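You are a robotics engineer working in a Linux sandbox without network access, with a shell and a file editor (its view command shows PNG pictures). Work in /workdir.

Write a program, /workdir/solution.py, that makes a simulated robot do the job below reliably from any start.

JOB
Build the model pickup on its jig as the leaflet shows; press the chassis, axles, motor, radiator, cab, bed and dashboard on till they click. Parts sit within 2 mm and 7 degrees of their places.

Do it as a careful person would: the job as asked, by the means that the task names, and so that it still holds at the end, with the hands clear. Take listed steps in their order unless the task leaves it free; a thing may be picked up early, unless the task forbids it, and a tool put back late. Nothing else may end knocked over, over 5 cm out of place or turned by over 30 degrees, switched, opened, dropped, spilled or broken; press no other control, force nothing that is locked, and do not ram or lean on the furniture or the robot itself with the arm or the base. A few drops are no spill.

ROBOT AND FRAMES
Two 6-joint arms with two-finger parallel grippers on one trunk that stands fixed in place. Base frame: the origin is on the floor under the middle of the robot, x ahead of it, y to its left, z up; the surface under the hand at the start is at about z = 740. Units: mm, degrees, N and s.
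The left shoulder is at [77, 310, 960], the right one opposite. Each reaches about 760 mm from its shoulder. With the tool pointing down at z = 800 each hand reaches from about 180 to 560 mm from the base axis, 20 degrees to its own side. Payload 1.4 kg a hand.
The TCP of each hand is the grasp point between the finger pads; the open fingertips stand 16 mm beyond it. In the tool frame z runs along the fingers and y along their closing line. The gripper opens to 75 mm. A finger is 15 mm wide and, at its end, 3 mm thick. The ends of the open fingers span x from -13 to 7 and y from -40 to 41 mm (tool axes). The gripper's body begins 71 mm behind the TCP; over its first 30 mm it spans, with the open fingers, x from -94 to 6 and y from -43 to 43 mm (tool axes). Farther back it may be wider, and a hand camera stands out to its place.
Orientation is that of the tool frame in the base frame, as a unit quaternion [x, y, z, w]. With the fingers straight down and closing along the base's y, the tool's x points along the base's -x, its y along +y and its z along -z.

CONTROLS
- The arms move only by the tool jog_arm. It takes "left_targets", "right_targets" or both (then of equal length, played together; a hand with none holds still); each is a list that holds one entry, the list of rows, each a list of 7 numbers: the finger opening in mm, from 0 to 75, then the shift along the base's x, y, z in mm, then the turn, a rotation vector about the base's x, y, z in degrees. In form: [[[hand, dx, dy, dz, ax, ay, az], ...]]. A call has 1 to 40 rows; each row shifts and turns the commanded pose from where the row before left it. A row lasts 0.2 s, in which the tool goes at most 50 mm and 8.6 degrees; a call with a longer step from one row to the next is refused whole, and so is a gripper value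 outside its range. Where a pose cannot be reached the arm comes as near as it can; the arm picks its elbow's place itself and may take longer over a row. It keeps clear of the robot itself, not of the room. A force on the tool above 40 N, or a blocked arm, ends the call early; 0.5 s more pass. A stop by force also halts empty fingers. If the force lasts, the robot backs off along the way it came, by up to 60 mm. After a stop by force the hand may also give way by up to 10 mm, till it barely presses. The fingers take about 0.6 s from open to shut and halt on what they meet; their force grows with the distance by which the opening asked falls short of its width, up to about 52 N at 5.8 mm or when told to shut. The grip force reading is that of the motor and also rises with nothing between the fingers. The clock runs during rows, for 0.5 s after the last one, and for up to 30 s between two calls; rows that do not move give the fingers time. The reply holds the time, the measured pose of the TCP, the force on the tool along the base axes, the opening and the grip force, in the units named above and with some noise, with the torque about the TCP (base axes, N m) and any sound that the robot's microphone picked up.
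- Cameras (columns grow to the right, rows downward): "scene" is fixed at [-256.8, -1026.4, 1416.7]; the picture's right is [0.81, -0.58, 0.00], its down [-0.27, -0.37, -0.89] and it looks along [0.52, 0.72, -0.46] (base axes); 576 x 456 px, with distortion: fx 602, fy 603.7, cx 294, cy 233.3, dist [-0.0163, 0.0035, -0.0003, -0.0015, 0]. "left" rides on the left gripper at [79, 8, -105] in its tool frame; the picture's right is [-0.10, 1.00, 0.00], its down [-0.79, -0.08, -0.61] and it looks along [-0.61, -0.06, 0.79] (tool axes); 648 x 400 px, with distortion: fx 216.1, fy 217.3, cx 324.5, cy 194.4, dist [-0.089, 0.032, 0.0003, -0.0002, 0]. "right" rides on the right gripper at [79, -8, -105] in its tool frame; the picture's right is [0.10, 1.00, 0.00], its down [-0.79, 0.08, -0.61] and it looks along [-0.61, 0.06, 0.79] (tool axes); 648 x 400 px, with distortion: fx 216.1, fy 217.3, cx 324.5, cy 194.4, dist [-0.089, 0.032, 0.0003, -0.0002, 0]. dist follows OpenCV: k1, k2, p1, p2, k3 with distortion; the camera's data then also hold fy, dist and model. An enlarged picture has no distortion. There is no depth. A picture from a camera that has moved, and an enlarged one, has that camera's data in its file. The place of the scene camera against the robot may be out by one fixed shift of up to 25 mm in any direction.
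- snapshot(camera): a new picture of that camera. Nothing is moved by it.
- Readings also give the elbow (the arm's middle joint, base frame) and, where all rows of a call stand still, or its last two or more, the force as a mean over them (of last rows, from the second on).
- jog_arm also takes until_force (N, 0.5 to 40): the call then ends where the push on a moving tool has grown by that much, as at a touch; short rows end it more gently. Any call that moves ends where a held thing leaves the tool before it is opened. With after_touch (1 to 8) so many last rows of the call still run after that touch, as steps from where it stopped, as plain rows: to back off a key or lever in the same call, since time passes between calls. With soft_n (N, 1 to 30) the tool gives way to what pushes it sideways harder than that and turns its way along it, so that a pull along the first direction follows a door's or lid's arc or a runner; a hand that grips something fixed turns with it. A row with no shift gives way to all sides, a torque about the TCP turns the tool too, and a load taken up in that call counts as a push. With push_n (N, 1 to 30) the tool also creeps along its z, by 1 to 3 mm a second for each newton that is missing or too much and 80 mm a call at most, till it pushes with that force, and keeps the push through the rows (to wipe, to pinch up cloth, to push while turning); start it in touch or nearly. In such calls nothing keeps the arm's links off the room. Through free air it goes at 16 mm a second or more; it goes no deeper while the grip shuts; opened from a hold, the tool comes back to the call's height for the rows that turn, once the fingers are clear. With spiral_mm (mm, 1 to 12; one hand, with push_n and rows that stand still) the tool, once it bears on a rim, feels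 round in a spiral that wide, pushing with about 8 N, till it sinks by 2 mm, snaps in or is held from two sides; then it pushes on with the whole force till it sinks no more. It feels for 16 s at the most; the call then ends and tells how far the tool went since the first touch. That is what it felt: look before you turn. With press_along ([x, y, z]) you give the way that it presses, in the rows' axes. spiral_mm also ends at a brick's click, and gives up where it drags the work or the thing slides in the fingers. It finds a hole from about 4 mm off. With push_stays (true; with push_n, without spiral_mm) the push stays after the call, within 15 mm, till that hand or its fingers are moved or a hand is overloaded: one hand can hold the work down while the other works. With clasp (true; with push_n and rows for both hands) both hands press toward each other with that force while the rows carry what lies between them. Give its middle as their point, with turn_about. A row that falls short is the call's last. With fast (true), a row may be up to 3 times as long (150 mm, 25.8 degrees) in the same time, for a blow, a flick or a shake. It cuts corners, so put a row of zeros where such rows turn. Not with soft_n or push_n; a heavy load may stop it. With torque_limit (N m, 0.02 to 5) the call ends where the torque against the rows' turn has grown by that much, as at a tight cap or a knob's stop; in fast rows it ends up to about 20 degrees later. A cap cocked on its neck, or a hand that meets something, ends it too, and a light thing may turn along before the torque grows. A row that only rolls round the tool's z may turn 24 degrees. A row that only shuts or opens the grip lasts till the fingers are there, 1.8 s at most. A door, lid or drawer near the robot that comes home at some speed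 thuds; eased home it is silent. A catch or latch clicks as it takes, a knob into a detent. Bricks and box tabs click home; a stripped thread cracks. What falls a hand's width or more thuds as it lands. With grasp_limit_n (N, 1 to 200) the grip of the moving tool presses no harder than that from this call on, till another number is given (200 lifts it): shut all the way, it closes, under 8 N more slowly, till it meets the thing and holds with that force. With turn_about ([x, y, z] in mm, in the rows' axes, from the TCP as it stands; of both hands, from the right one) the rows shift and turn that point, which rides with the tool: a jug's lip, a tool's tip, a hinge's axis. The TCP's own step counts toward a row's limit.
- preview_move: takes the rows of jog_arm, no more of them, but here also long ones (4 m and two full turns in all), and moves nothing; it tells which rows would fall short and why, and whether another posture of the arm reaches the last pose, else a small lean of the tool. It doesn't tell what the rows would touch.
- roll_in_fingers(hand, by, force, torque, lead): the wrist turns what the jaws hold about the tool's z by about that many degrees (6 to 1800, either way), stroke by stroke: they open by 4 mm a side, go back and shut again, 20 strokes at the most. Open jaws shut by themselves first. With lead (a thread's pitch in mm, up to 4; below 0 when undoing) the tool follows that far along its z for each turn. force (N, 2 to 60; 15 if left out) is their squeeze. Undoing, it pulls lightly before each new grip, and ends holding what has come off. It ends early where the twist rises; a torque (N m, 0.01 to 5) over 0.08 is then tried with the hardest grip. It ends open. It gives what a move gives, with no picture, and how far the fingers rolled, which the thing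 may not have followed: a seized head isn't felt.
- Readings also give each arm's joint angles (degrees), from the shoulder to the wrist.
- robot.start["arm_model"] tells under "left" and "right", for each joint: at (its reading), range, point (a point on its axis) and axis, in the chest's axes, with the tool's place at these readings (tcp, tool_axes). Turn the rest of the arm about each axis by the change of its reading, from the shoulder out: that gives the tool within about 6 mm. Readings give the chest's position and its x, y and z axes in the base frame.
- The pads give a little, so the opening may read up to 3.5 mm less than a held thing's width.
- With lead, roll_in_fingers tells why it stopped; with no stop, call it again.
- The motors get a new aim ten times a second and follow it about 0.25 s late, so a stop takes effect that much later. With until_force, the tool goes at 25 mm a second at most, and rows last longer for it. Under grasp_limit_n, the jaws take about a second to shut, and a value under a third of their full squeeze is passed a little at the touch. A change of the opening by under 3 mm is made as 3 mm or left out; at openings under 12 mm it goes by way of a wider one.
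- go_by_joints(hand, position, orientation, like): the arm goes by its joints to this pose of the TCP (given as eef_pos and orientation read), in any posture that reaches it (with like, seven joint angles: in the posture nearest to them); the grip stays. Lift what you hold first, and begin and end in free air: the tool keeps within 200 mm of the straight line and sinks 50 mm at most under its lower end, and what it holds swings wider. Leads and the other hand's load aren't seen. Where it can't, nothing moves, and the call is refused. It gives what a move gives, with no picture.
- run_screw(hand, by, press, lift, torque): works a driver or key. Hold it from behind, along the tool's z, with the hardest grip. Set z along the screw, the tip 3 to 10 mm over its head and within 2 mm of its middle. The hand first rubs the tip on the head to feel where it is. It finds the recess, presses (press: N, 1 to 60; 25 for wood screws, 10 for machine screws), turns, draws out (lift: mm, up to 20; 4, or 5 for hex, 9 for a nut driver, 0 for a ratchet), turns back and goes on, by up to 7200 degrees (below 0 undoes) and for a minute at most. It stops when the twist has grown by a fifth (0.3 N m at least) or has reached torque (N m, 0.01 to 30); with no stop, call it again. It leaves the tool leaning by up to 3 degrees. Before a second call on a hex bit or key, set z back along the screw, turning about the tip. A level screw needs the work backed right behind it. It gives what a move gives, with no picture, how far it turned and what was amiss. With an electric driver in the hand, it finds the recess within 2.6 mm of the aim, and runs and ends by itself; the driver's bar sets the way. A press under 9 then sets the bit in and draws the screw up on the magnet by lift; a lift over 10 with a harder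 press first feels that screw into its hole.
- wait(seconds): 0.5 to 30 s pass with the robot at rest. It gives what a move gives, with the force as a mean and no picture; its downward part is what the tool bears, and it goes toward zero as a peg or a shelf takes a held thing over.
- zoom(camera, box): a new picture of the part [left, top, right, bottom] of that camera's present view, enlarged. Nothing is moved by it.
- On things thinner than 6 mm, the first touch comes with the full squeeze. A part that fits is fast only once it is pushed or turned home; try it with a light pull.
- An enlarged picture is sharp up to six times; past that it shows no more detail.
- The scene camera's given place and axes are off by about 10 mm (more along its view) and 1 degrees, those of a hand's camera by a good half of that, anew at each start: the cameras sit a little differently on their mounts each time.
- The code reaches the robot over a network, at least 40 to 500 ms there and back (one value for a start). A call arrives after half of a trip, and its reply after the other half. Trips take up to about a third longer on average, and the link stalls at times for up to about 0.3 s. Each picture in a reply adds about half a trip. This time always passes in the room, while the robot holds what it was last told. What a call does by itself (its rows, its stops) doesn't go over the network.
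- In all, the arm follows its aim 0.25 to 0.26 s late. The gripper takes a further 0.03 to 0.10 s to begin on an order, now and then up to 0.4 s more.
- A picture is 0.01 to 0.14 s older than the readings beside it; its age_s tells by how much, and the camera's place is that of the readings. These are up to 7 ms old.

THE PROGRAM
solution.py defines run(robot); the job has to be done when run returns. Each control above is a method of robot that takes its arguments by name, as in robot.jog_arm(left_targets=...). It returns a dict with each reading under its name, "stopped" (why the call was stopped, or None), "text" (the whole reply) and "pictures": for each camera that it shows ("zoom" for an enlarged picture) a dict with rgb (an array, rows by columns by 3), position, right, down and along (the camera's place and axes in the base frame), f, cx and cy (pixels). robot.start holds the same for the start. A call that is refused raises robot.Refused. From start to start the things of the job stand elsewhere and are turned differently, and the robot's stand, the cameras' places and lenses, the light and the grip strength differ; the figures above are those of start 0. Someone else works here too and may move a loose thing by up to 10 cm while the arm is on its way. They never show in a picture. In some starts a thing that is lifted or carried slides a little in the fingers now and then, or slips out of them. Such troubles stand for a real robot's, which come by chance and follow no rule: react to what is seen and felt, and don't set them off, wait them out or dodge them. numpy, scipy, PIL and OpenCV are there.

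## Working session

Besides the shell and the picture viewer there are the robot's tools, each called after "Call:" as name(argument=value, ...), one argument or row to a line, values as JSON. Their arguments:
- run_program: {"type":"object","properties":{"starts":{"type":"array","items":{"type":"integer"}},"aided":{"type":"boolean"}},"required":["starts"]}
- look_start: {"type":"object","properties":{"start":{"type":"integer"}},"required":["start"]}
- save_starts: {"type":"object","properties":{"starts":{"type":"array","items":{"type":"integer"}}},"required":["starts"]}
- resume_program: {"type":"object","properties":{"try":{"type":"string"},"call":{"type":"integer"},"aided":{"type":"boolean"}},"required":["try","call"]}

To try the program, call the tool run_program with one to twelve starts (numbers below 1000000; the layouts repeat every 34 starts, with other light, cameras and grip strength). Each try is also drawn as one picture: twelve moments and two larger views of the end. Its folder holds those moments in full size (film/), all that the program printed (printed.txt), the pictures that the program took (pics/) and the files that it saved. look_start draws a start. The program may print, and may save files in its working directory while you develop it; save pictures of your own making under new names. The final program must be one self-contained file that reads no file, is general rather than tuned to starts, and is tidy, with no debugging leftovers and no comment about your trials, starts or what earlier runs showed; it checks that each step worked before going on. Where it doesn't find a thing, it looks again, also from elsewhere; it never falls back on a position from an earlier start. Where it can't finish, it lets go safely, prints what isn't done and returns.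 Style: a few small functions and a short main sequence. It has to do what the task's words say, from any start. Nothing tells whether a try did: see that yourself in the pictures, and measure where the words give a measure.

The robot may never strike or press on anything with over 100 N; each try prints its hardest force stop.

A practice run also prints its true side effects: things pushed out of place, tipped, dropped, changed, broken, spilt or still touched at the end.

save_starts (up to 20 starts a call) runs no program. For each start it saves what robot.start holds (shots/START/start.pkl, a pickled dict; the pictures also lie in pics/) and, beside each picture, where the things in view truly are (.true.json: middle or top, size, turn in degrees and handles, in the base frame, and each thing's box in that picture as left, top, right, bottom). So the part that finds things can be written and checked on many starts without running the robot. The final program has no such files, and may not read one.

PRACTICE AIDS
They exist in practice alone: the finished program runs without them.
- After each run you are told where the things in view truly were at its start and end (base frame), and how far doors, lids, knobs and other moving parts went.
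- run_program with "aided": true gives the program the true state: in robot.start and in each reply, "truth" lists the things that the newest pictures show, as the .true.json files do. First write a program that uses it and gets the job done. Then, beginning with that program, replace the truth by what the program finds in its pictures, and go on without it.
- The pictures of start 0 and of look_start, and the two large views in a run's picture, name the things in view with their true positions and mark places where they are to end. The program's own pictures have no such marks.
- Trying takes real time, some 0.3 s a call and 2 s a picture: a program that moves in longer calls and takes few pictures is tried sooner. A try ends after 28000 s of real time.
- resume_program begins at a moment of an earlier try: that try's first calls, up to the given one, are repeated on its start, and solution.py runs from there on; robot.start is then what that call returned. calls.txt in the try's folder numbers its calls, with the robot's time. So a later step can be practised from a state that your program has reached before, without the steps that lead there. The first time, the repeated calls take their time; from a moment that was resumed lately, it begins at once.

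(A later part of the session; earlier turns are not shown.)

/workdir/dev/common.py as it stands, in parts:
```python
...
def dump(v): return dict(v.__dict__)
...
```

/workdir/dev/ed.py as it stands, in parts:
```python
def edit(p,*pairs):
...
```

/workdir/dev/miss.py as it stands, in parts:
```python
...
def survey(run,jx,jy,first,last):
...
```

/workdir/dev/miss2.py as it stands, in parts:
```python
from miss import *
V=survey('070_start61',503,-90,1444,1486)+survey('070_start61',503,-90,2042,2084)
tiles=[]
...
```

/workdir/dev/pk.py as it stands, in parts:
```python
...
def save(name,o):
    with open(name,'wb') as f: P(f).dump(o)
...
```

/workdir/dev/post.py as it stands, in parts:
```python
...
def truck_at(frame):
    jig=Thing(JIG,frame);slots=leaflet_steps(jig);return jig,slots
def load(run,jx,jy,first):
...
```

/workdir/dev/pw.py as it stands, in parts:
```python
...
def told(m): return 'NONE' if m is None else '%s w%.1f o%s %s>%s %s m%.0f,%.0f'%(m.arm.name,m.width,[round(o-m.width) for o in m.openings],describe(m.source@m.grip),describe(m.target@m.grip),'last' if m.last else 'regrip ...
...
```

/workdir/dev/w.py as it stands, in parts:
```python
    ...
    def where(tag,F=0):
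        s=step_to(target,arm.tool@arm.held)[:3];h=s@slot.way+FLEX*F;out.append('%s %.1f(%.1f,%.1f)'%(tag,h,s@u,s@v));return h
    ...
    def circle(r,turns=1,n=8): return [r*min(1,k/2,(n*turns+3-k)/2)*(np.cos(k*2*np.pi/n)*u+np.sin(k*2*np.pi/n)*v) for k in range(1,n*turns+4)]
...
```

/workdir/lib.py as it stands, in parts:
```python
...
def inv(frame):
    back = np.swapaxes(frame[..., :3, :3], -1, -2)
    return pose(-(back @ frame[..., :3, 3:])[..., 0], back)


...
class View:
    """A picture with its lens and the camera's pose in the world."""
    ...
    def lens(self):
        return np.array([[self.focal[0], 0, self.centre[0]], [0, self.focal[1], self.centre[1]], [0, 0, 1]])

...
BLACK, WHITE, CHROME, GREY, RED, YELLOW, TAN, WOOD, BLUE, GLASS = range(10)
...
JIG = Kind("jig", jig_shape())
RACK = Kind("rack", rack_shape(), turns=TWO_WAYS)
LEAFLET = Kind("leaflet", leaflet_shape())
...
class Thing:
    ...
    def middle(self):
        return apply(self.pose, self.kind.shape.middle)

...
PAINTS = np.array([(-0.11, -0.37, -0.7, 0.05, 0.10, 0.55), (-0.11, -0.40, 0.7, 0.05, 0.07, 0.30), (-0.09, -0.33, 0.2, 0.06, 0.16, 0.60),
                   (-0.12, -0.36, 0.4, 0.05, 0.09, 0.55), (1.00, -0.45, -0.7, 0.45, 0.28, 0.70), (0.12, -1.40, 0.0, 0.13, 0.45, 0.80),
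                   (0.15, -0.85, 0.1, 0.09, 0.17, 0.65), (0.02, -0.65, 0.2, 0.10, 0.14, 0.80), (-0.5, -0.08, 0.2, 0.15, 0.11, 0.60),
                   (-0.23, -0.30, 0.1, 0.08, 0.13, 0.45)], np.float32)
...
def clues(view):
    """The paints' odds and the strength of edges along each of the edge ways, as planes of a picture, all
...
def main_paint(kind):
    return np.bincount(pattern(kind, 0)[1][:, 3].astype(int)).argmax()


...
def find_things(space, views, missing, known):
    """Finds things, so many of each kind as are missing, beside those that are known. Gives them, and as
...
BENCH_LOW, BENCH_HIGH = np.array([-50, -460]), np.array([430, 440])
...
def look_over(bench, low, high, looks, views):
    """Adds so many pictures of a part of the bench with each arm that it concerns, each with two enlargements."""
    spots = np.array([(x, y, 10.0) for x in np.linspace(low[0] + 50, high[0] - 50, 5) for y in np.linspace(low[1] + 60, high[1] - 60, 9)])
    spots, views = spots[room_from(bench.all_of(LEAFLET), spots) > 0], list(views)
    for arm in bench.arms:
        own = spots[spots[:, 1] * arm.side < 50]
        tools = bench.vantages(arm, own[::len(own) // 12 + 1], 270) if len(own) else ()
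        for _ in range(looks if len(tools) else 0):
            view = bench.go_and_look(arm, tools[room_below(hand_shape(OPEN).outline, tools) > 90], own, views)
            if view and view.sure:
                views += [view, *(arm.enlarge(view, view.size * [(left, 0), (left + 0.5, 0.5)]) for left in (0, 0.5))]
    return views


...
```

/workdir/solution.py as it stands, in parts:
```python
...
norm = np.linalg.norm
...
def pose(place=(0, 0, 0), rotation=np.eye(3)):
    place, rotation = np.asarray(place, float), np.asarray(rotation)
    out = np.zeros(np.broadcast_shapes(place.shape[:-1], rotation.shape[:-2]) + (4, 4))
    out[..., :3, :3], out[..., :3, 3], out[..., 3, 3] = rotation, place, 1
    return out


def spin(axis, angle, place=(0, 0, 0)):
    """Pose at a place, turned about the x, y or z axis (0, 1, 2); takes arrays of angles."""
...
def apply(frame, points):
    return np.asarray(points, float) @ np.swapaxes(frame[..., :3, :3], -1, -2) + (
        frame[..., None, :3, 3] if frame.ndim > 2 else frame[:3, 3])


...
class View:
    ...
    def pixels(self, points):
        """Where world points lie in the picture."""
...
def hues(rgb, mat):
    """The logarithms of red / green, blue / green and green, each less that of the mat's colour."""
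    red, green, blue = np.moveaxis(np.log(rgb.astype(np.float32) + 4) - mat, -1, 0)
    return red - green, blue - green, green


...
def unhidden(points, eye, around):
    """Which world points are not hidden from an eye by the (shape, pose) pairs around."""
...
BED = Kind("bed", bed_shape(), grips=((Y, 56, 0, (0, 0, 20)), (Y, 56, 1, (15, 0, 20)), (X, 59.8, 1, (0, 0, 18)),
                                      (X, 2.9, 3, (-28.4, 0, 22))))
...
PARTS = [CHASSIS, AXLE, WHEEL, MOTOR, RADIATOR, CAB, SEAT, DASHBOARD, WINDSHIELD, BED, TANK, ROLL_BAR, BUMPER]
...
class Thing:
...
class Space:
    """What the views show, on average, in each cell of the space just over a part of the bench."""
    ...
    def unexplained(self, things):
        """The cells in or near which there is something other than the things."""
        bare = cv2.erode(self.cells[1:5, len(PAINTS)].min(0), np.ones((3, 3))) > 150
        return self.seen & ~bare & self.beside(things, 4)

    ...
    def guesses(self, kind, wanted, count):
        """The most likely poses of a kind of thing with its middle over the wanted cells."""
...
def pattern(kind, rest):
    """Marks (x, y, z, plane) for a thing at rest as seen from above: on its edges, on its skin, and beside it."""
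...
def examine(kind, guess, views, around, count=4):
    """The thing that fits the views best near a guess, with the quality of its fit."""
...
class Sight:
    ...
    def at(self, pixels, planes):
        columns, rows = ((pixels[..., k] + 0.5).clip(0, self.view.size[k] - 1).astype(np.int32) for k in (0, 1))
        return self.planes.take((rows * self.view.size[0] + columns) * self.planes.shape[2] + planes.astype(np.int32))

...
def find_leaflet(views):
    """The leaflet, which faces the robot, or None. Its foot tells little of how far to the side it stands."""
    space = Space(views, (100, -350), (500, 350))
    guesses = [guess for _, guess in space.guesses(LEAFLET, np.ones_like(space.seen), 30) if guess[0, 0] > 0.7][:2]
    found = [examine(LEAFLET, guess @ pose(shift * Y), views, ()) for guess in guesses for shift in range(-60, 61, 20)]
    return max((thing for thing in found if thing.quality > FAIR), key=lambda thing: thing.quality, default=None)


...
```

View /tmp/b61.png

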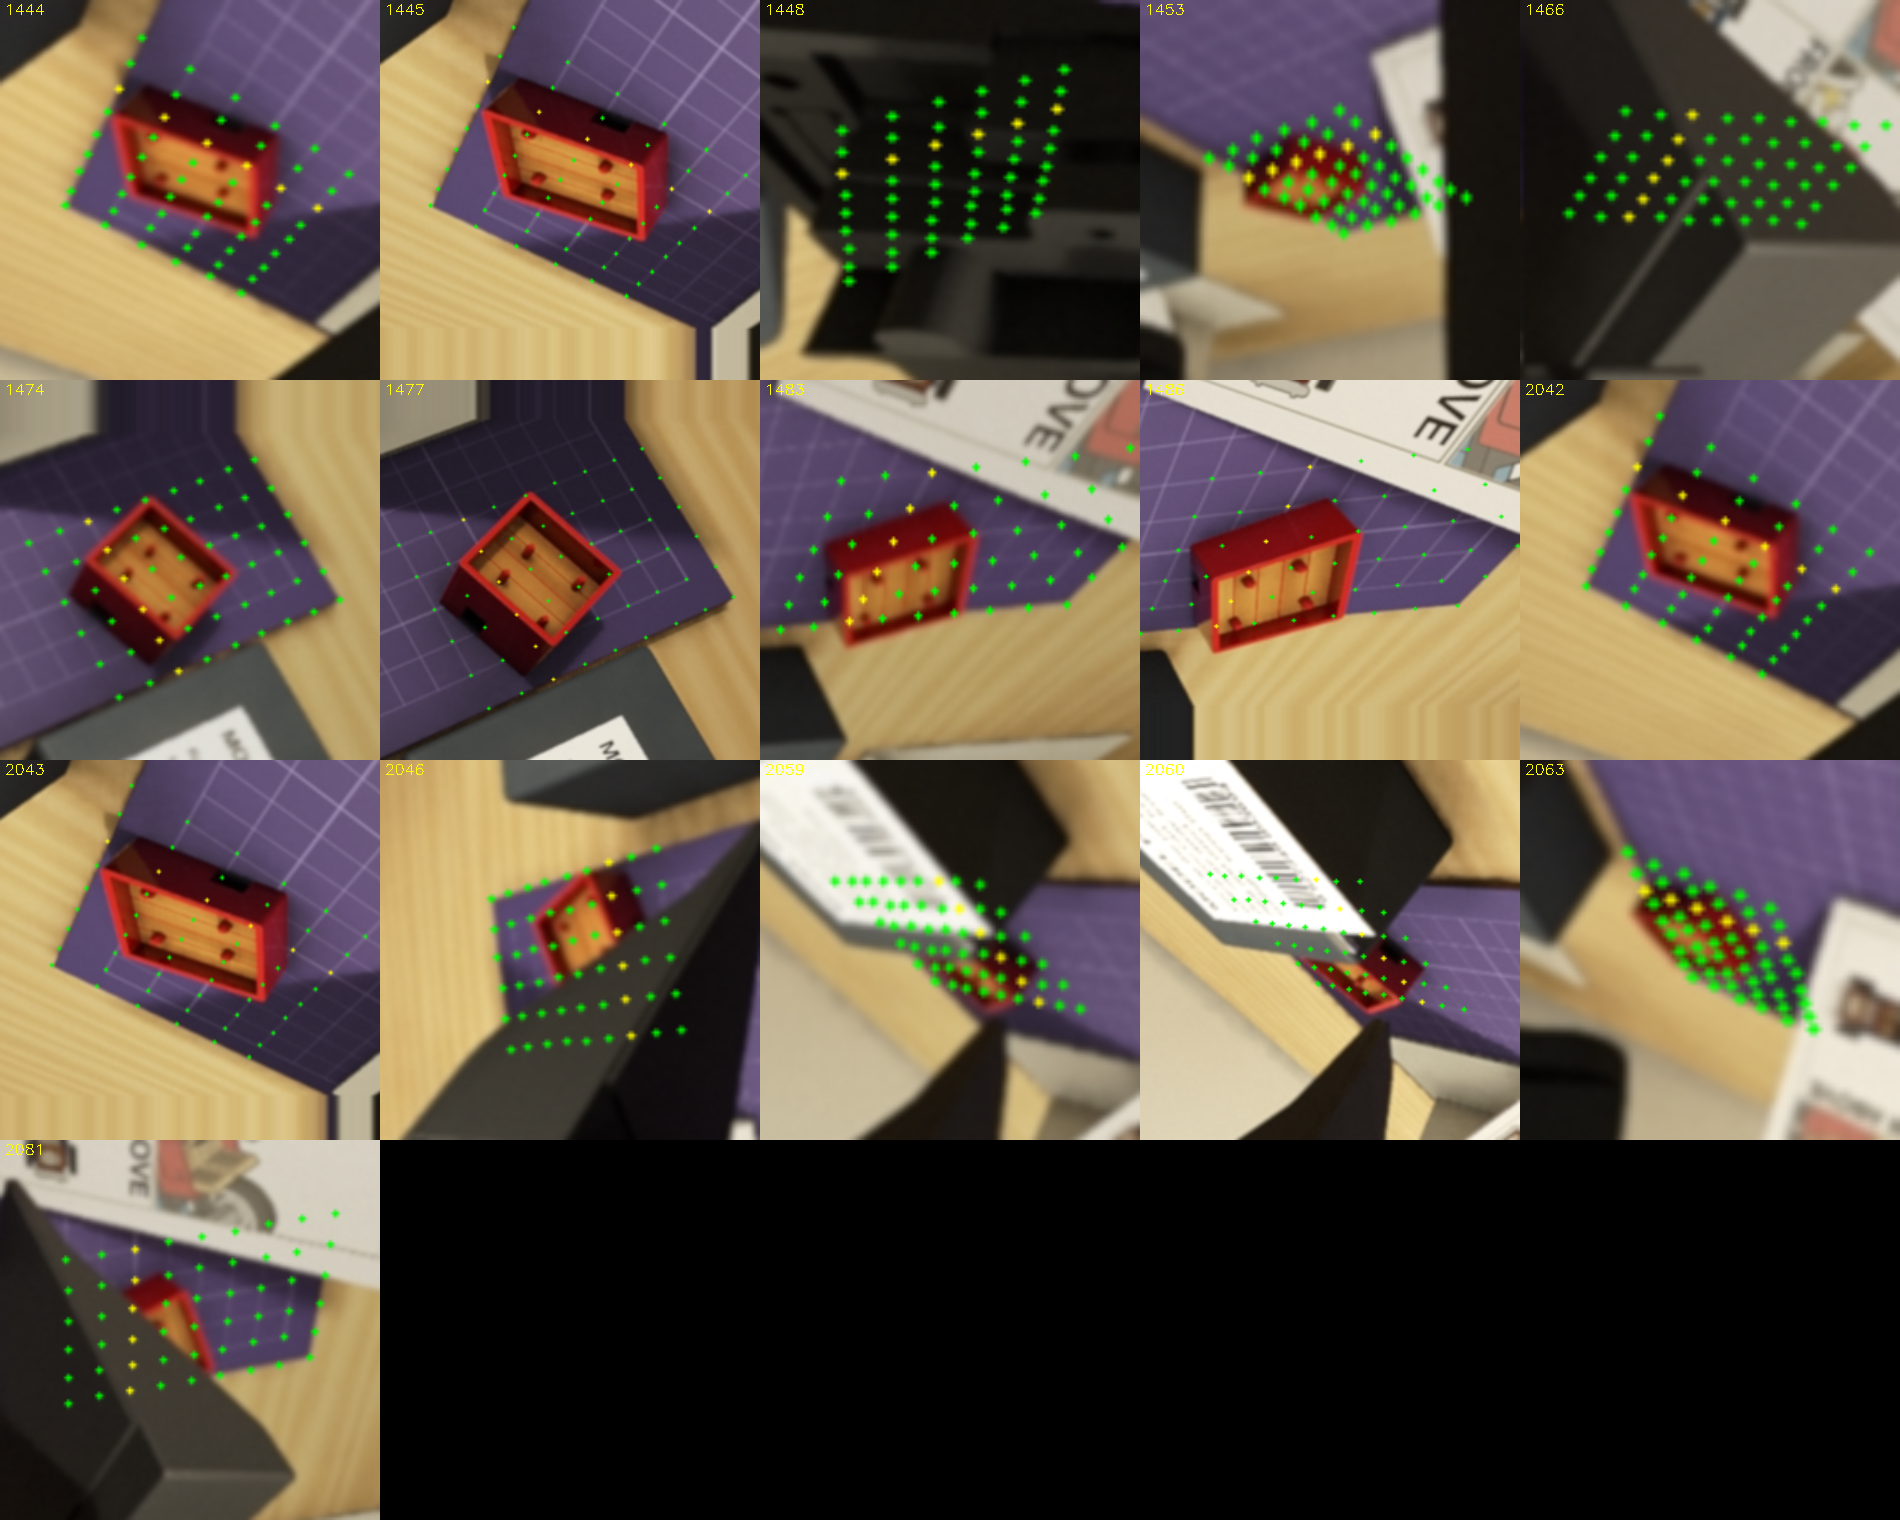

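```bash
cd /workdir/dev; cat > miss3.py <<'E'
from miss import *
import time
R=[(1444,1543),(1546,1647),(1650,1733),(1736,1835),(1838,1935),(1938,2039),(2042,2143)]
jig,slots=truck_at(pose((215.2,0,0))@spin(2,90));known=[jig]+[Thing(s.kind,s.place,1,True) for s in slots[:[s.kind for s in slots].index(BED)]]
SV=[survey('070_start61',503,-90,*r) for r in R];pickle.dump(SV,open('/tmp/sv61.pkl','wb'))
leaf=find_leaflet([v for v in SV[0]+SV[1] if v.dist.any()]);print('leaflet',leaf and (leaf.middle,leaf.quality));pickle.dump(leaf.pose,open('/tmp/leaf61.pkl','wb'));known.append(leaf)
ar=[(k.kind.shape,k.pose) for k in known];at=np.array([419,-314,13.])
for V in SV:
    out=[]
    for name,high,use in (('430',430,V),('490',490,V),('490 unhidden',490,[v for v in V if unhidden(at[None],v.camera[:3,3],ar).all()])):
        S=Space(use,(250,-460),np.array((high,-150)));W=S.unexplained(known);G=[(sc,g) for sc,g in S.guesses(BED,W,9)]
        hit=[(k,sc,examine(BED,g,V,ar).quality) for k,(sc,g) in enumerate(G) if norm(apply(g,BED.shape.middle)-at)<10]
        out.append('%s: %s'%(name,['#%d s%.2f q%.2f'%h for h in hit][:2]))
    print(len(V),' | '.join(out),flush=True)
E
export OMP_NUM_THREADS=1 OPENBLAS_NUM_THREADS=1; time timeout 400 python miss3.py 2>&1 | grep -v "no cell\|no grid"; sed -n '929,948p' ../solution.py
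```

```text
leaflet (array([410.21,   1.18, 132.87]), np.float64(0.6913026726930546))
30 430: [] | 490: [] | 490 unhidden: []
33 430: [] | 490: [] | 490 unhidden: []
33 430: [] | 490: [] | 490 unhidden: []
27 430: [] | 490: [] | 490 unhidden: []
33 430: [] | 490: [] | 490 unhidden: []
36 430: ['#8 s0.39 q0.46'] | 490: ['#0 s0.59 q0.46', '#7 s0.42 q0.45'] | 490 unhidden: ['#0 s0.59 q0.46', '#8 s0.42 q0.45']
36 430: [] | 490: ['#0 s0.61 q0.47', '#5 s0.43 q0.47'] | 490 unhidden: ['#0 s0.61 q0.47', '#5 s0.43 q0.47']
def tones(view):
    """The picture on a scale on which an edge is about as strong in a shadow as in the light."""
    return np.log(cv2.GaussianBlur(view.rgb.astype(np.float32), (0, 0), 0.8) + 25)


def unhidden(points, eye, around):
    """Which world points are not hidden from an eye by the (shape, pose) pairs around."""
    seen = np.ones(len(points), bool)
    for shape, frame in around:
        back, tried = inv(frame), np.flatnonzero(seen)
        seen[tried] = ~shape.hides(apply(back, points[tried]), apply(back, eye))
    return seen


def in_sight(view, points, around):
    seen = view.inside(view.pixels(points), 3)
    seen[seen] = unhidden(points[seen], view.camera[:3, 3], [*around, *view.hand])
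    return seen


real	1m27.362s
user	1m22.029s
sys	0m3.838s
```

```bash
cd /workdir/dev; cat > miss4.py <<'E'
from miss import *
SV=pickle.load(open('/tmp/sv61.pkl','rb'));leaf=Thing(LEAFLET,pickle.load(open('/tmp/leaf61.pkl','rb')))
jig,slots=truck_at(pose((215.2,0,0))@spin(2,90));known=[jig,leaf]+[Thing(s.kind,s.place,1,True) for s in slots[:[s.kind for s in slots].index(BED)]]
ar=[(k.kind.shape,k.pose) for k in known]
for V in SV:
    for high in (430,500):
        S=Space(V,(250,-460),np.array((high,-150)));W=S.unexplained(known)
        T=[(sc,examine(BED,g,V,ar)) for sc,g in S.guesses(BED,W,3)]
        print(high,' | '.join('s%.2f q%.2f %s'%(sc,t.quality,t.middle.round()) for sc,t in T),flush=True)
E
export OMP_NUM_THREADS=1 OPENBLAS_NUM_THREADS=1; time timeout 400 python miss4.py 2>&1; grep -h "bed" /workdir/shots/*/*.true.json 2>/dev/null | head -3; ls /workdir/shots | tr '\n' ' ' | cut -c1-600; ls -d /workdir/runs/*start{27,61,95,129} 2>/dev/null
```

```text
430 s0.54 q0.17 [ 294. -457.    7.] | s0.49 q0.09 [ 267. -440.    6.] | s0.45 q0.18 [ 293. -442.    7.]
500 s0.54 q0.17 [ 294. -457.    7.] | s0.45 q0.18 [ 293. -442.    7.] | s0.42 q0.17 [ 286. -440.    7.]
430 s0.55 q0.08 [ 289. -463.    8.] | s0.51 q0.11 [ 282. -437.    7.] | s0.50 q0.09 [ 264. -440.    7.]
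500 s0.55 q0.08 [ 289. -463.    8.] | s0.49 q0.13 [ 324. -452.   23.] | s0.49 q0.13 [ 303. -442.    6.]
430 s0.55 q0.08 [ 290. -456.    7.] | s0.51 q0.14 [ 320. -452.   25.] | s0.50 q0.09 [ 264. -441.    7.]
500 s0.55 q0.08 [ 290. -456.    7.] | s0.51 q0.14 [ 320. -452.   25.] | s0.50 q0.10 [ 303. -448.    9.]
430 s0.55 q0.08 [ 288. -463.    8.] | s0.51 q0.14 [ 323. -451.   23.] | s0.50 q0.13 [ 283. -440.    8.]
500 s0.55 q0.08 [ 288. -463.    8.] | s0.51 q0.14 [ 323. -451.   23.] | s0.50 q0.14 [ 303. -443.    5.]
430 s0.55 q0.12 [ 290. -466.    8.] | s0.49 q0.08 [ 267. -439.    6.] | s0.44 q0.04 [ 434. -442.    8.]
500 s0.55 q0.12 [ 290. -466.    8.] | s0.47 q0.07 [ 276. -462.    7.] | s0.39 q0.16 [ 288. -442.    7.]
430 s0.50 q0.07 [ 293. -464.    8.] | s0.48 q0.07 [ 272. -447.    8.] | s0.45 q0.17 [ 405. -318.   30.]
500 s0.59 q0.46 [ 420. -314.   13.] | s0.50 q0.07 [ 293. -464.    8.] | s0.49 q0.01 [ 272. -465.    8.]
430 s0.56 q0.11 [ 294. -468.    8.] | s0.54 q0.04 [ 274. -464.    7.] | s0.50 q0.08 [ 280. -445.    8.]
500 s0.61 q0.47 [ 419. -314.   13.] | s0.56 q0.11 [ 294. -468.    8.] | s0.49 q0.05 [ 269. -443.    8.]
0 1 10 11 12 13 14 15 16 17 18 19 2 3 340 341 342 343 344 345 346 347 348 349 350 351 352 353 354 355 356 357 358 359 360 361 362 363 364 365 374 375 376 377 378 379 380 381 382 383 384 385 386 387 388 389 390 391 392 393 394 395 396 397 398 399 4 428 429 430 431 432 433 462 463 5 6 7 8 9 
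/workdir/runs/059_start27
/workdir/runs/069_start129
/workdir/runs/070_start61
real	0m53.650s
user	0m50.562s
sys	0m1.838s
```

```bash
cd /workdir/dev; cat > miss5.py <<'E'
from miss import *
SV=pickle.load(open('/tmp/sv61.pkl','rb'));tiles=[]
for V in (SV[0],SV[2],SV[6]):
    S=Space(V,(250,-460),np.array((520,-150)))
    row=[S.seen*255,S.unexplained([])*255,S.cells[7,main_paint(BED)],S.cells[7,len(PAINTS)],S.cells[7,len(PAINTS)+1:len(PAINTS)+9].max(0)]
    w=np.zeros(S.seen.shape,np.float32)
    for v in map(View.straightened,V):
        w+=cv2.warpPerspective(clues(v)[...,-1].astype(np.float32),v.lens@inv(v.camera)[:3]@np.array([[2,0,250],[0,2,-460],[0,0,0],[0,0,1]]),w.shape[::-1],flags=cv2.INTER_LINEAR|cv2.WARP_INVERSE_MAP)
    print('weight at bed',w[73,85],w[73,95],w[73,105]);row.append(np.clip(w*100,0,255))
    row=[cv2.circle(cv2.cvtColor(cv2.resize(np.uint8(t),None,fx=2,fy=2),cv2.COLOR_GRAY2RGB),(170,146),3,(255,0,0),-1) for t in row];tiles.append(np.hstack(row))
Image.fromarray(np.vstack(tiles)).save('/tmp/c61.png')
E
export OMP_NUM_THREADS=1 OPENBLAS_NUM_THREADS=1; timeout 400 python miss5.py 2>&1
```

```text
weight at bed 3.6069746 3.166966 2.7610178
weight at bed 3.4947863 3.1003542 2.7326167
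weight at bed 1.3072655 1.6682547 1.4609997
```

View /tmp/c61.png

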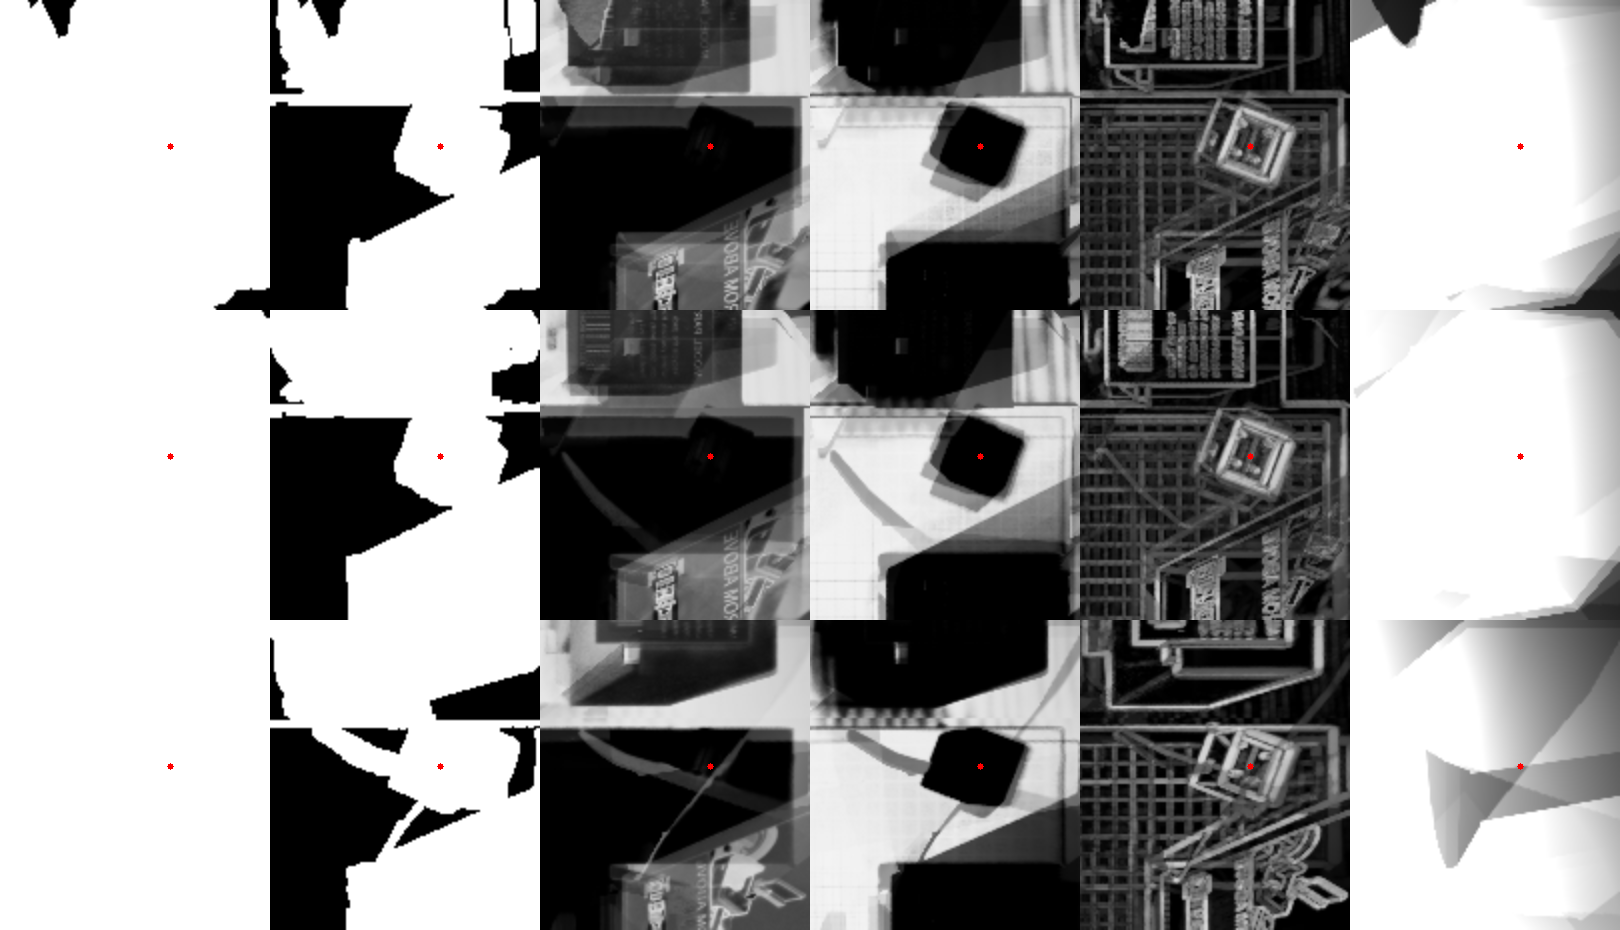

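```bash
cd /workdir; grep -n "= range(" solution.py; sed -n '191,203p;577,585p' solution.py; cd dev; cat > miss6.py <<'E'
from miss import *
for k in PARTS: print(k.name,main_paint(k),np.bincount(pattern(k,0)[1][:,3].astype(int),minlength=10))
SV=pickle.load(open('/tmp/sv61.pkl','rb'))
for v in SV[0]:
    if v.n in(1445,1477,1486):
        P=np.array([(419+dx,-314+dy,10.) for dx in(-5,0,5) for dy in(-5,0,5)]);px=np.rint(v.pixels(P)).astype(int)
        c=v.rgb[px[:,1],px[:,0]];print(v.n,np.median(c,0),np.median(np.array(hues(c,v.mat)),1),v.mat)
E
export OMP_NUM_THREADS=1 OPENBLAS_NUM_THREADS=1; timeout 400 python miss6.py 2>&1; cat det2.py | head -40; ls -la /workdir/dev/*.pkl /workdir/*/*.pkl 2>/dev/null | wc -l; ls /workdir
```

```text
444:BLACK, WHITE, CHROME, GREY, RED, YELLOW, TAN, WOOD, BLUE, GLASS = range(10)
def hues(rgb, mat):
    """The logarithms of red / green, blue / green and green, each less that of the mat's colour."""
    red, green, blue = np.moveaxis(np.log(rgb.astype(np.float32) + 4) - mat, -1, 0)
    return red - green, blue - green, green


def mat_colour(rgb, otherwise):
    """The logarithm of the mat's colour in a picture of any colour cast, if enough of it shows."""
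    red, blue, _ = hues(cv2.GaussianBlur(rgb, (0, 0), 1.0), 0)
    purple = rgb[(red + blue > 0.2) & (abs(red - blue) < 0.8) & (blue > 0.12)]
    return np.median(np.log(purple.astype(np.float32) + 4), 0) if len(purple) > 5000 else otherwise


def bed_shape():
    return Shape(prism(rounded((27, 29.9), (-28, 28), (0, 2)), 2, (0, 26), RED),
                 prism(rounded((-29.9, -27), (-28, 28), (2, 0)), 2, (0, 26), RED),
                 *(box((-27, 27), ys, (11, 26), RED) for ys in ((-28, -25), (25, 28))),
                 box((-27, -16), (-28, 28), (0, 11), RED), box((-2, 27), (-28, 28), (0, 11), RED),
                 box((-27, 27), (-25, 25), (11, 16.2), WOOD),
                 pegs(16.2, RED, *((x, side * y, 2.4) for x, y in ((18, 15), (-11, 10)) for side in (1, -1))))


chassis 0 [50  0  0  0  0  0  0  0  0  0]
axle 3 [ 0  0  5 45  0  0  0  0  0  0]
wheel 0 [46  4  0  0  0  0  0  0  0  0]
motor 5 [ 0  0 24  0  0 26  0  0  0  0]
radiator 2 [10  0 40  0  0  0  0  0  0  0]
cab 4 [17  0  0  0 33  0  0  0  0  0]
seat 6 [ 0  0  0  0  0  0 50  0  0  0]
dashboard 4 [ 4  0  0  0 46  0  0  0  0  0]
windshield 2 [ 0  0 29  0  0  0  0  0  0 21]
bed 7 [ 0  0  0  0 23  0  0 27  0  0]
tank 1 [13 37  0  0  0  0  0  0  0  0]
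roll bar 2 [ 0  0 50  0  0  0  0  0  0  0]
bumper 2 [ 0  0 50  0  0  0  0  0  0  0]
1445 [207. 102.  51.] [ 0.55 -1.02 -0.03] [4.84 4.69 4.95]
1477 [178. 109.  47.] [ 0.28 -1.05  0.15] [4.73 4.57 4.84]
1486 [203. 128.  58.] [ 0.26 -1.1   0.45] [4.62 4.43 4.77]
from det import *
def views_of(s):
    V,T=survey(s);V=V+survey(s,zoom=True)[0];off=pickle.load(open(f'/workdir/runs/012_start{s}/log.pkl','rb'))[2]
    return [v for v in V if v.sure and v.camera[0,3]-off[0]>150],T
if __name__=='__main__':
  for s in map(int,sys.argv[1:]):
    V,T=views_of(s);t=time.time();S=Space(V,(-50,-440),(420,420));t1=time.time();out=[]
    want=S.seen&(cv2.erode(S.cells[1:5,len(PAINTS)].min(0),np.ones((3,3)))<150)&(S.places[...,0]>-40)&~((S.places[...,0]>328)&(abs(S.places[...,1])<215))
    for k in KINDS:
        G=S.guesses(k,want if k.grips else S.seen,k.count+4 if k.grips else 1);tr=[t['w'] for t in T if NAME[t['name'].split()[-1]] is k];o=[]
        for sc,F in G:
            th=examine(k,F,V,());d=min([norm(th.middle-w) for w in tr],default=99)
            o.append(('*' if d<6 else '')+'%d/%d'%(sc*100,th.quality*100)+('' if d<6 else '(%d,%d)'%tuple(th.middle[:2])))
        out.append(k.name+' '+' '.join(o))
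    print(s,'%.1f %.1f'%(t1-t,time.time()-t1),'\n  '.join(out),flush=True)
32
__pycache__
backup
build.py
close0.pkl
dev
lib.py
m.png
m2.png
mont.py
pics
runs
shots
solution.py
src
start0
```

```bash
cd /workdir; grep -l "is to be seen" runs/0[4-7]*/printed.txt 2>/dev/null | while read f; do echo $f $(grep "is to be seen" $f | sort | uniq -c); done; grep -n "main_paint" solution.py; grep -n "def main_paint" -A2 src/*.py; grep -n "BENCH_HIGH" src/*.py; cat dev/ed.py; cat build.py; cat lib.py | wc -l
```

```text
runs/042_start36/printed.txt 5 seat: no seat is to be seen
runs/042_start51/printed.txt 3 seat: no seat is to be seen
runs/049_start77/printed.txt 4 radiator: no radiator is to be seen
runs/051_start70/printed.txt 1 bumper: no bumper is to be seen
runs/052_start23/printed.txt 4 radiator: no radiator is to be seen
runs/070_start61/printed.txt 5 bed: no bed is to be seen
1550:        wanted = wanted & (cv2.dilate(self.cells[1:8, main_paint(kind)].max(0), np.ones((width, width))) > 60)
1588:def main_paint(kind):
1728:        paints = np.r_[np.zeros(64), skin[:, 7], np.full(16, main_paint(kind))]
1785:    odds = np.prod([sight.at(sight.view.pixels(places), np.array(main_paint(kind))) + 0.03 for sight in sights], 0)
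src/09_finding.py:154:def main_paint(kind):
src/09_finding.py-155-    return np.bincount(pattern(kind, 0)[1][:, 3].astype(int)).argmax()
src/09_finding.py-156-
src/10_survey.py:7:BENCH_LOW, BENCH_HIGH = np.array([-50, -460]), np.array([430, 440])
src/10_survey.py:70:    views = look_over(bench, BENCH_LOW, BENCH_HIGH, 7, views)
src/10_survey.py:71:    space = Space(views, BENCH_LOW, BENCH_HIGH)
src/10_survey.py:81:    low, high = np.maximum(place[:2] - 180, BENCH_LOW).round(), np.minimum(place[:2] + 180, BENCH_HIGH).round()
def edit(p,*pairs):
    p='/workdir/'+p;s=open(p).read()
    for a,b in pairs:
        if isinstance(a,tuple):
            i=s.index(a[0]);j=s.index(a[1],i) if a[1] else len(s);s=s[:i]+b+s[j:]
        else:
            assert s.count(a)==1,(p,a,s.count(a));s=s.replace(a,b)
    open(p,'w').write(s)
import glob,sys
src=''.join(open(f).read() for f in sorted(glob.glob('/workdir/src/*.py')))
extra=''.join('\n\n'+open(f).read() for f in sys.argv[1:])
open('/workdir/solution.py','w').write(src+extra)
open('/workdir/lib.py','w').write(src)
2789
```

```bash
cd /workdir; cp -r src backup/src_aa954bf3; python - <<'E'
import sys;sys.path.insert(0,'dev')
from ed import edit
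edit('src/09_finding.py',('''def main_paint(kind):
    return np.bincount(pattern(kind, 0)[1][:, 3].astype(int)).argmax()
''','''def main_paint(kind):
    """The paint by which a kind of thing is told. Wood counts half, as its hue changes much with the light."""
    paints = pattern(kind, 0)[1][:, 3].astype(int)
    return np.bincount(paints, np.where(paints == WOOD, 0.5, 1)).argmax()
'''))
edit('src/10_survey.py',('BENCH_LOW, BENCH_HIGH = np.array([-50, -460]), np.array([430, 440])','BENCH_LOW, BENCH_HIGH, FARTHEST_LOOK = np.array([-50, -460]), np.array([470, 440]), 380'),
('''    spots = np.array([(x, y, 10.0) for x in np.linspace(low[0] + 50, high[0] - 50, 5) for y in np.linspace(low[1] + 60, high[1] - 60, 9)])
''','''    xs, ys = np.linspace(low[0] + 50, min(high[0] - 50, FARTHEST_LOOK), 5), np.linspace(low[1] + 60, high[1] - 60, 9)
    spots = np.array([(x, y, 10.0) for x in xs for y in ys])
'''))
E
python build.py; md5sum solution.py; diff backup/solution_aa954bf3.py solution.py; cd dev; cat > miss7.py <<'E'
# offline: old against new finding in the first survey of plain runs; usage RUN:jigx:jigy ...
from miss import *
import lib,time
new=lib.main_paint;old=lambda kind:np.bincount(pattern(kind,0)[1][:,3].astype(int)).argmax()
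print([k.name for k in [JIG,RACK,LEAFLET]+PARTS if new(k)!=old(k)])
for arg in sys.argv[1:]:
    run,jx,jy=arg.split(':');L=[l.split() for l in open('/workdir/runs/%s/calls.txt'%run)];L=[l for l in L if len(l)>=4 and l[0].isdigit()]
    end=next(int(b[0]) for a,b in zip(L[60:],L[61:]) if float(b[1])-float(a[1])>14)
    V=survey(run,float(jx),float(jy),1,end+12);leaf=find_leaflet([v for v in V if v.dist.any()]);res=[]
    for paint,high in((old,(430,440)),(new,(470,440))):
        lib.main_paint=paint;t=time.process_time();S=Space(V,BENCH_LOW,np.array(high));things=[leaf] if leaf else []
        for kinds in([JIG,RACK],PARTS):
            found,sus=find_things(S,V,{k:k.count for k in kinds},things);things+=found
        res.append(things);print(run,len(V),high,len(things),'things %.0f s'%(time.process_time()-t),'| bed',[(t.middle.round().tolist(),round(t.quality,2)) for t in things if t.kind is BED],'suspects',[(t.middle.round().tolist(),round(t.quality,2)) for t in sus if t.kind is BED][:2],flush=True)
    for a,b,w in((res[0],res[1],'only old'),(res[1],res[0],'only new')):
        d=[(t.kind.name,t.middle.round().tolist(),round(t.quality,2)) for t in a if not any(o.kind is t.kind and norm(o.middle-t.middle)<4 for o in b)]
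        if d: print('    ',w,d,flush=True)
E
export OMP_NUM_THREADS=1 OPENBLAS_NUM_THREADS=1; time timeout 420 python miss7.py 070_start61:503:-90 069_start129:503:-90 070_start63:553:-140 070_start58:403:10 069_start134:453:60 070_start64:553:-40 2>&1 | grep -v "no cell\|no grid" | sed 's/np.float64//g'
```

```text
375b8be9f0a0f287f9a20b525c766317  solution.py
1589c1589,1591
<     return np.bincount(pattern(kind, 0)[1][:, 3].astype(int)).argmax()
---
>     """The paint by which a kind of thing is told. Wood counts half, as its hue changes much with the light."""
>     paints = pattern(kind, 0)[1][:, 3].astype(int)
>     return np.bincount(paints, np.where(paints == WOOD, 0.5, 1)).argmax()
1808c1810
< BENCH_LOW, BENCH_HIGH = np.array([-50, -460]), np.array([430, 440])
---
> BENCH_LOW, BENCH_HIGH, FARTHEST_LOOK = np.array([-50, -460]), np.array([470, 440]), 380
1844c1846,1847
<     spots = np.array([(x, y, 10.0) for x in np.linspace(low[0] + 50, high[0] - 50, 5) for y in np.linspace(low[1] + 60, high[1] - 60, 9)])
---
>     xs, ys = np.linspace(low[0] + 50, min(high[0] - 50, FARTHEST_LOOK), 5), np.linspace(low[1] + 60, high[1] - 60, 9)
>     spots = np.array([(x, y, 10.0) for x in xs for y in ys])
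['bed']
070_start61 28 (430, 440) 21 things 46 s | bed [([331.0, -322.0, 13.0], (0.62))] suspects []
070_start61 28 (470, 440) 21 things 41 s | bed [([331.0, -322.0, 13.0], (0.62))] suspects []
069_start129 29 (430, 440) 18 things 36 s | bed [] suspects [([318.0, -330.0, 30.0], (0.37))]
069_start129 29 (470, 440) 19 things 35 s | bed [([330.0, -322.0, 14.0], (0.63))] suspects []
     only new [('bed', [330.0, -322.0, 14.0], (0.63))]
070_start63 39 (430, 440) 22 things 27 s | bed [([207.0, -302.0, 13.0], (0.74))] suspects []
070_start63 39 (470, 440) 22 things 29 s | bed [([207.0, -302.0, 13.0], (0.74))] suspects []
070_start58 34 (430, 440) 22 things 49 s | bed [([197.0, -288.0, 13.0], (0.68))] suspects [([-12.0, -68.0, 29.0], (0.33)), ([-12.0, -20.0, 25.0], (0.33))]
070_start58 34 (470, 440) 22 things 50 s | bed [([197.0, -288.0, 13.0], (0.68))] suspects [([-12.0, -68.0, 29.0], (0.33)), ([-12.0, -20.0, 25.0], (0.33))]
069_start134 34 (430, 440) 22 things 25 s | bed [([64.0, -314.0, 13.0], (0.7))] suspects []
069_start134 34 (470, 440) 22 things 25 s | bed [([64.0, -314.0, 13.0], (0.7))] suspects []
real	7m0.020s
user	6m29.120s
sys	0m12.581s
```

```bash
cd /workdir; md5sum solution.py; cd dev; cat > miss8.py <<'E'
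from miss import *
SV=pickle.load(open('/tmp/sv61.pkl','rb'));leaf=Thing(LEAFLET,pickle.load(open('/tmp/leaf61.pkl','rb')))
jig,slots=truck_at(pose((215.2,0,0))@spin(2,90));known=[jig,leaf]+[Thing(s.kind,s.place,1,True) for s in slots[:[s.kind for s in slots].index(BED)]]
for V in SV[:6]:
    f,s=find_things(Space(V,BENCH_LOW,BENCH_HIGH),V,{BED:1},known)
    print('found',[(t.middle.round().tolist(),round(float(t.quality),2)) for t in f],'suspects',[(t.middle.round().tolist(),round(float(t.quality),2)) for t in s[:3]],flush=True)
E
export OMP_NUM_THREADS=1 OPENBLAS_NUM_THREADS=1; timeout 150 python miss8.py 2>&1
```

```text
375b8be9f0a0f287f9a20b525c766317  solution.py
found [([421.0, -315.0, 13.0], 0.62)] suspects []
found [([420.0, -314.0, 13.0], 0.59)] suspects []
found [([420.0, -314.0, 13.0], 0.63)] suspects []
found [([420.0, -314.0, 13.0], 0.61)] suspects [([248.0, 287.0, 12.0], 0.29)]
found [([420.0, -315.0, 13.0], 0.63)] suspects []
found [([420.0, -314.0, 13.0], 0.46)] suspects []
```

```bash
cd /workdir; cp solution.py backup/solution_375b8be9.py
```

```text
(no output)
```

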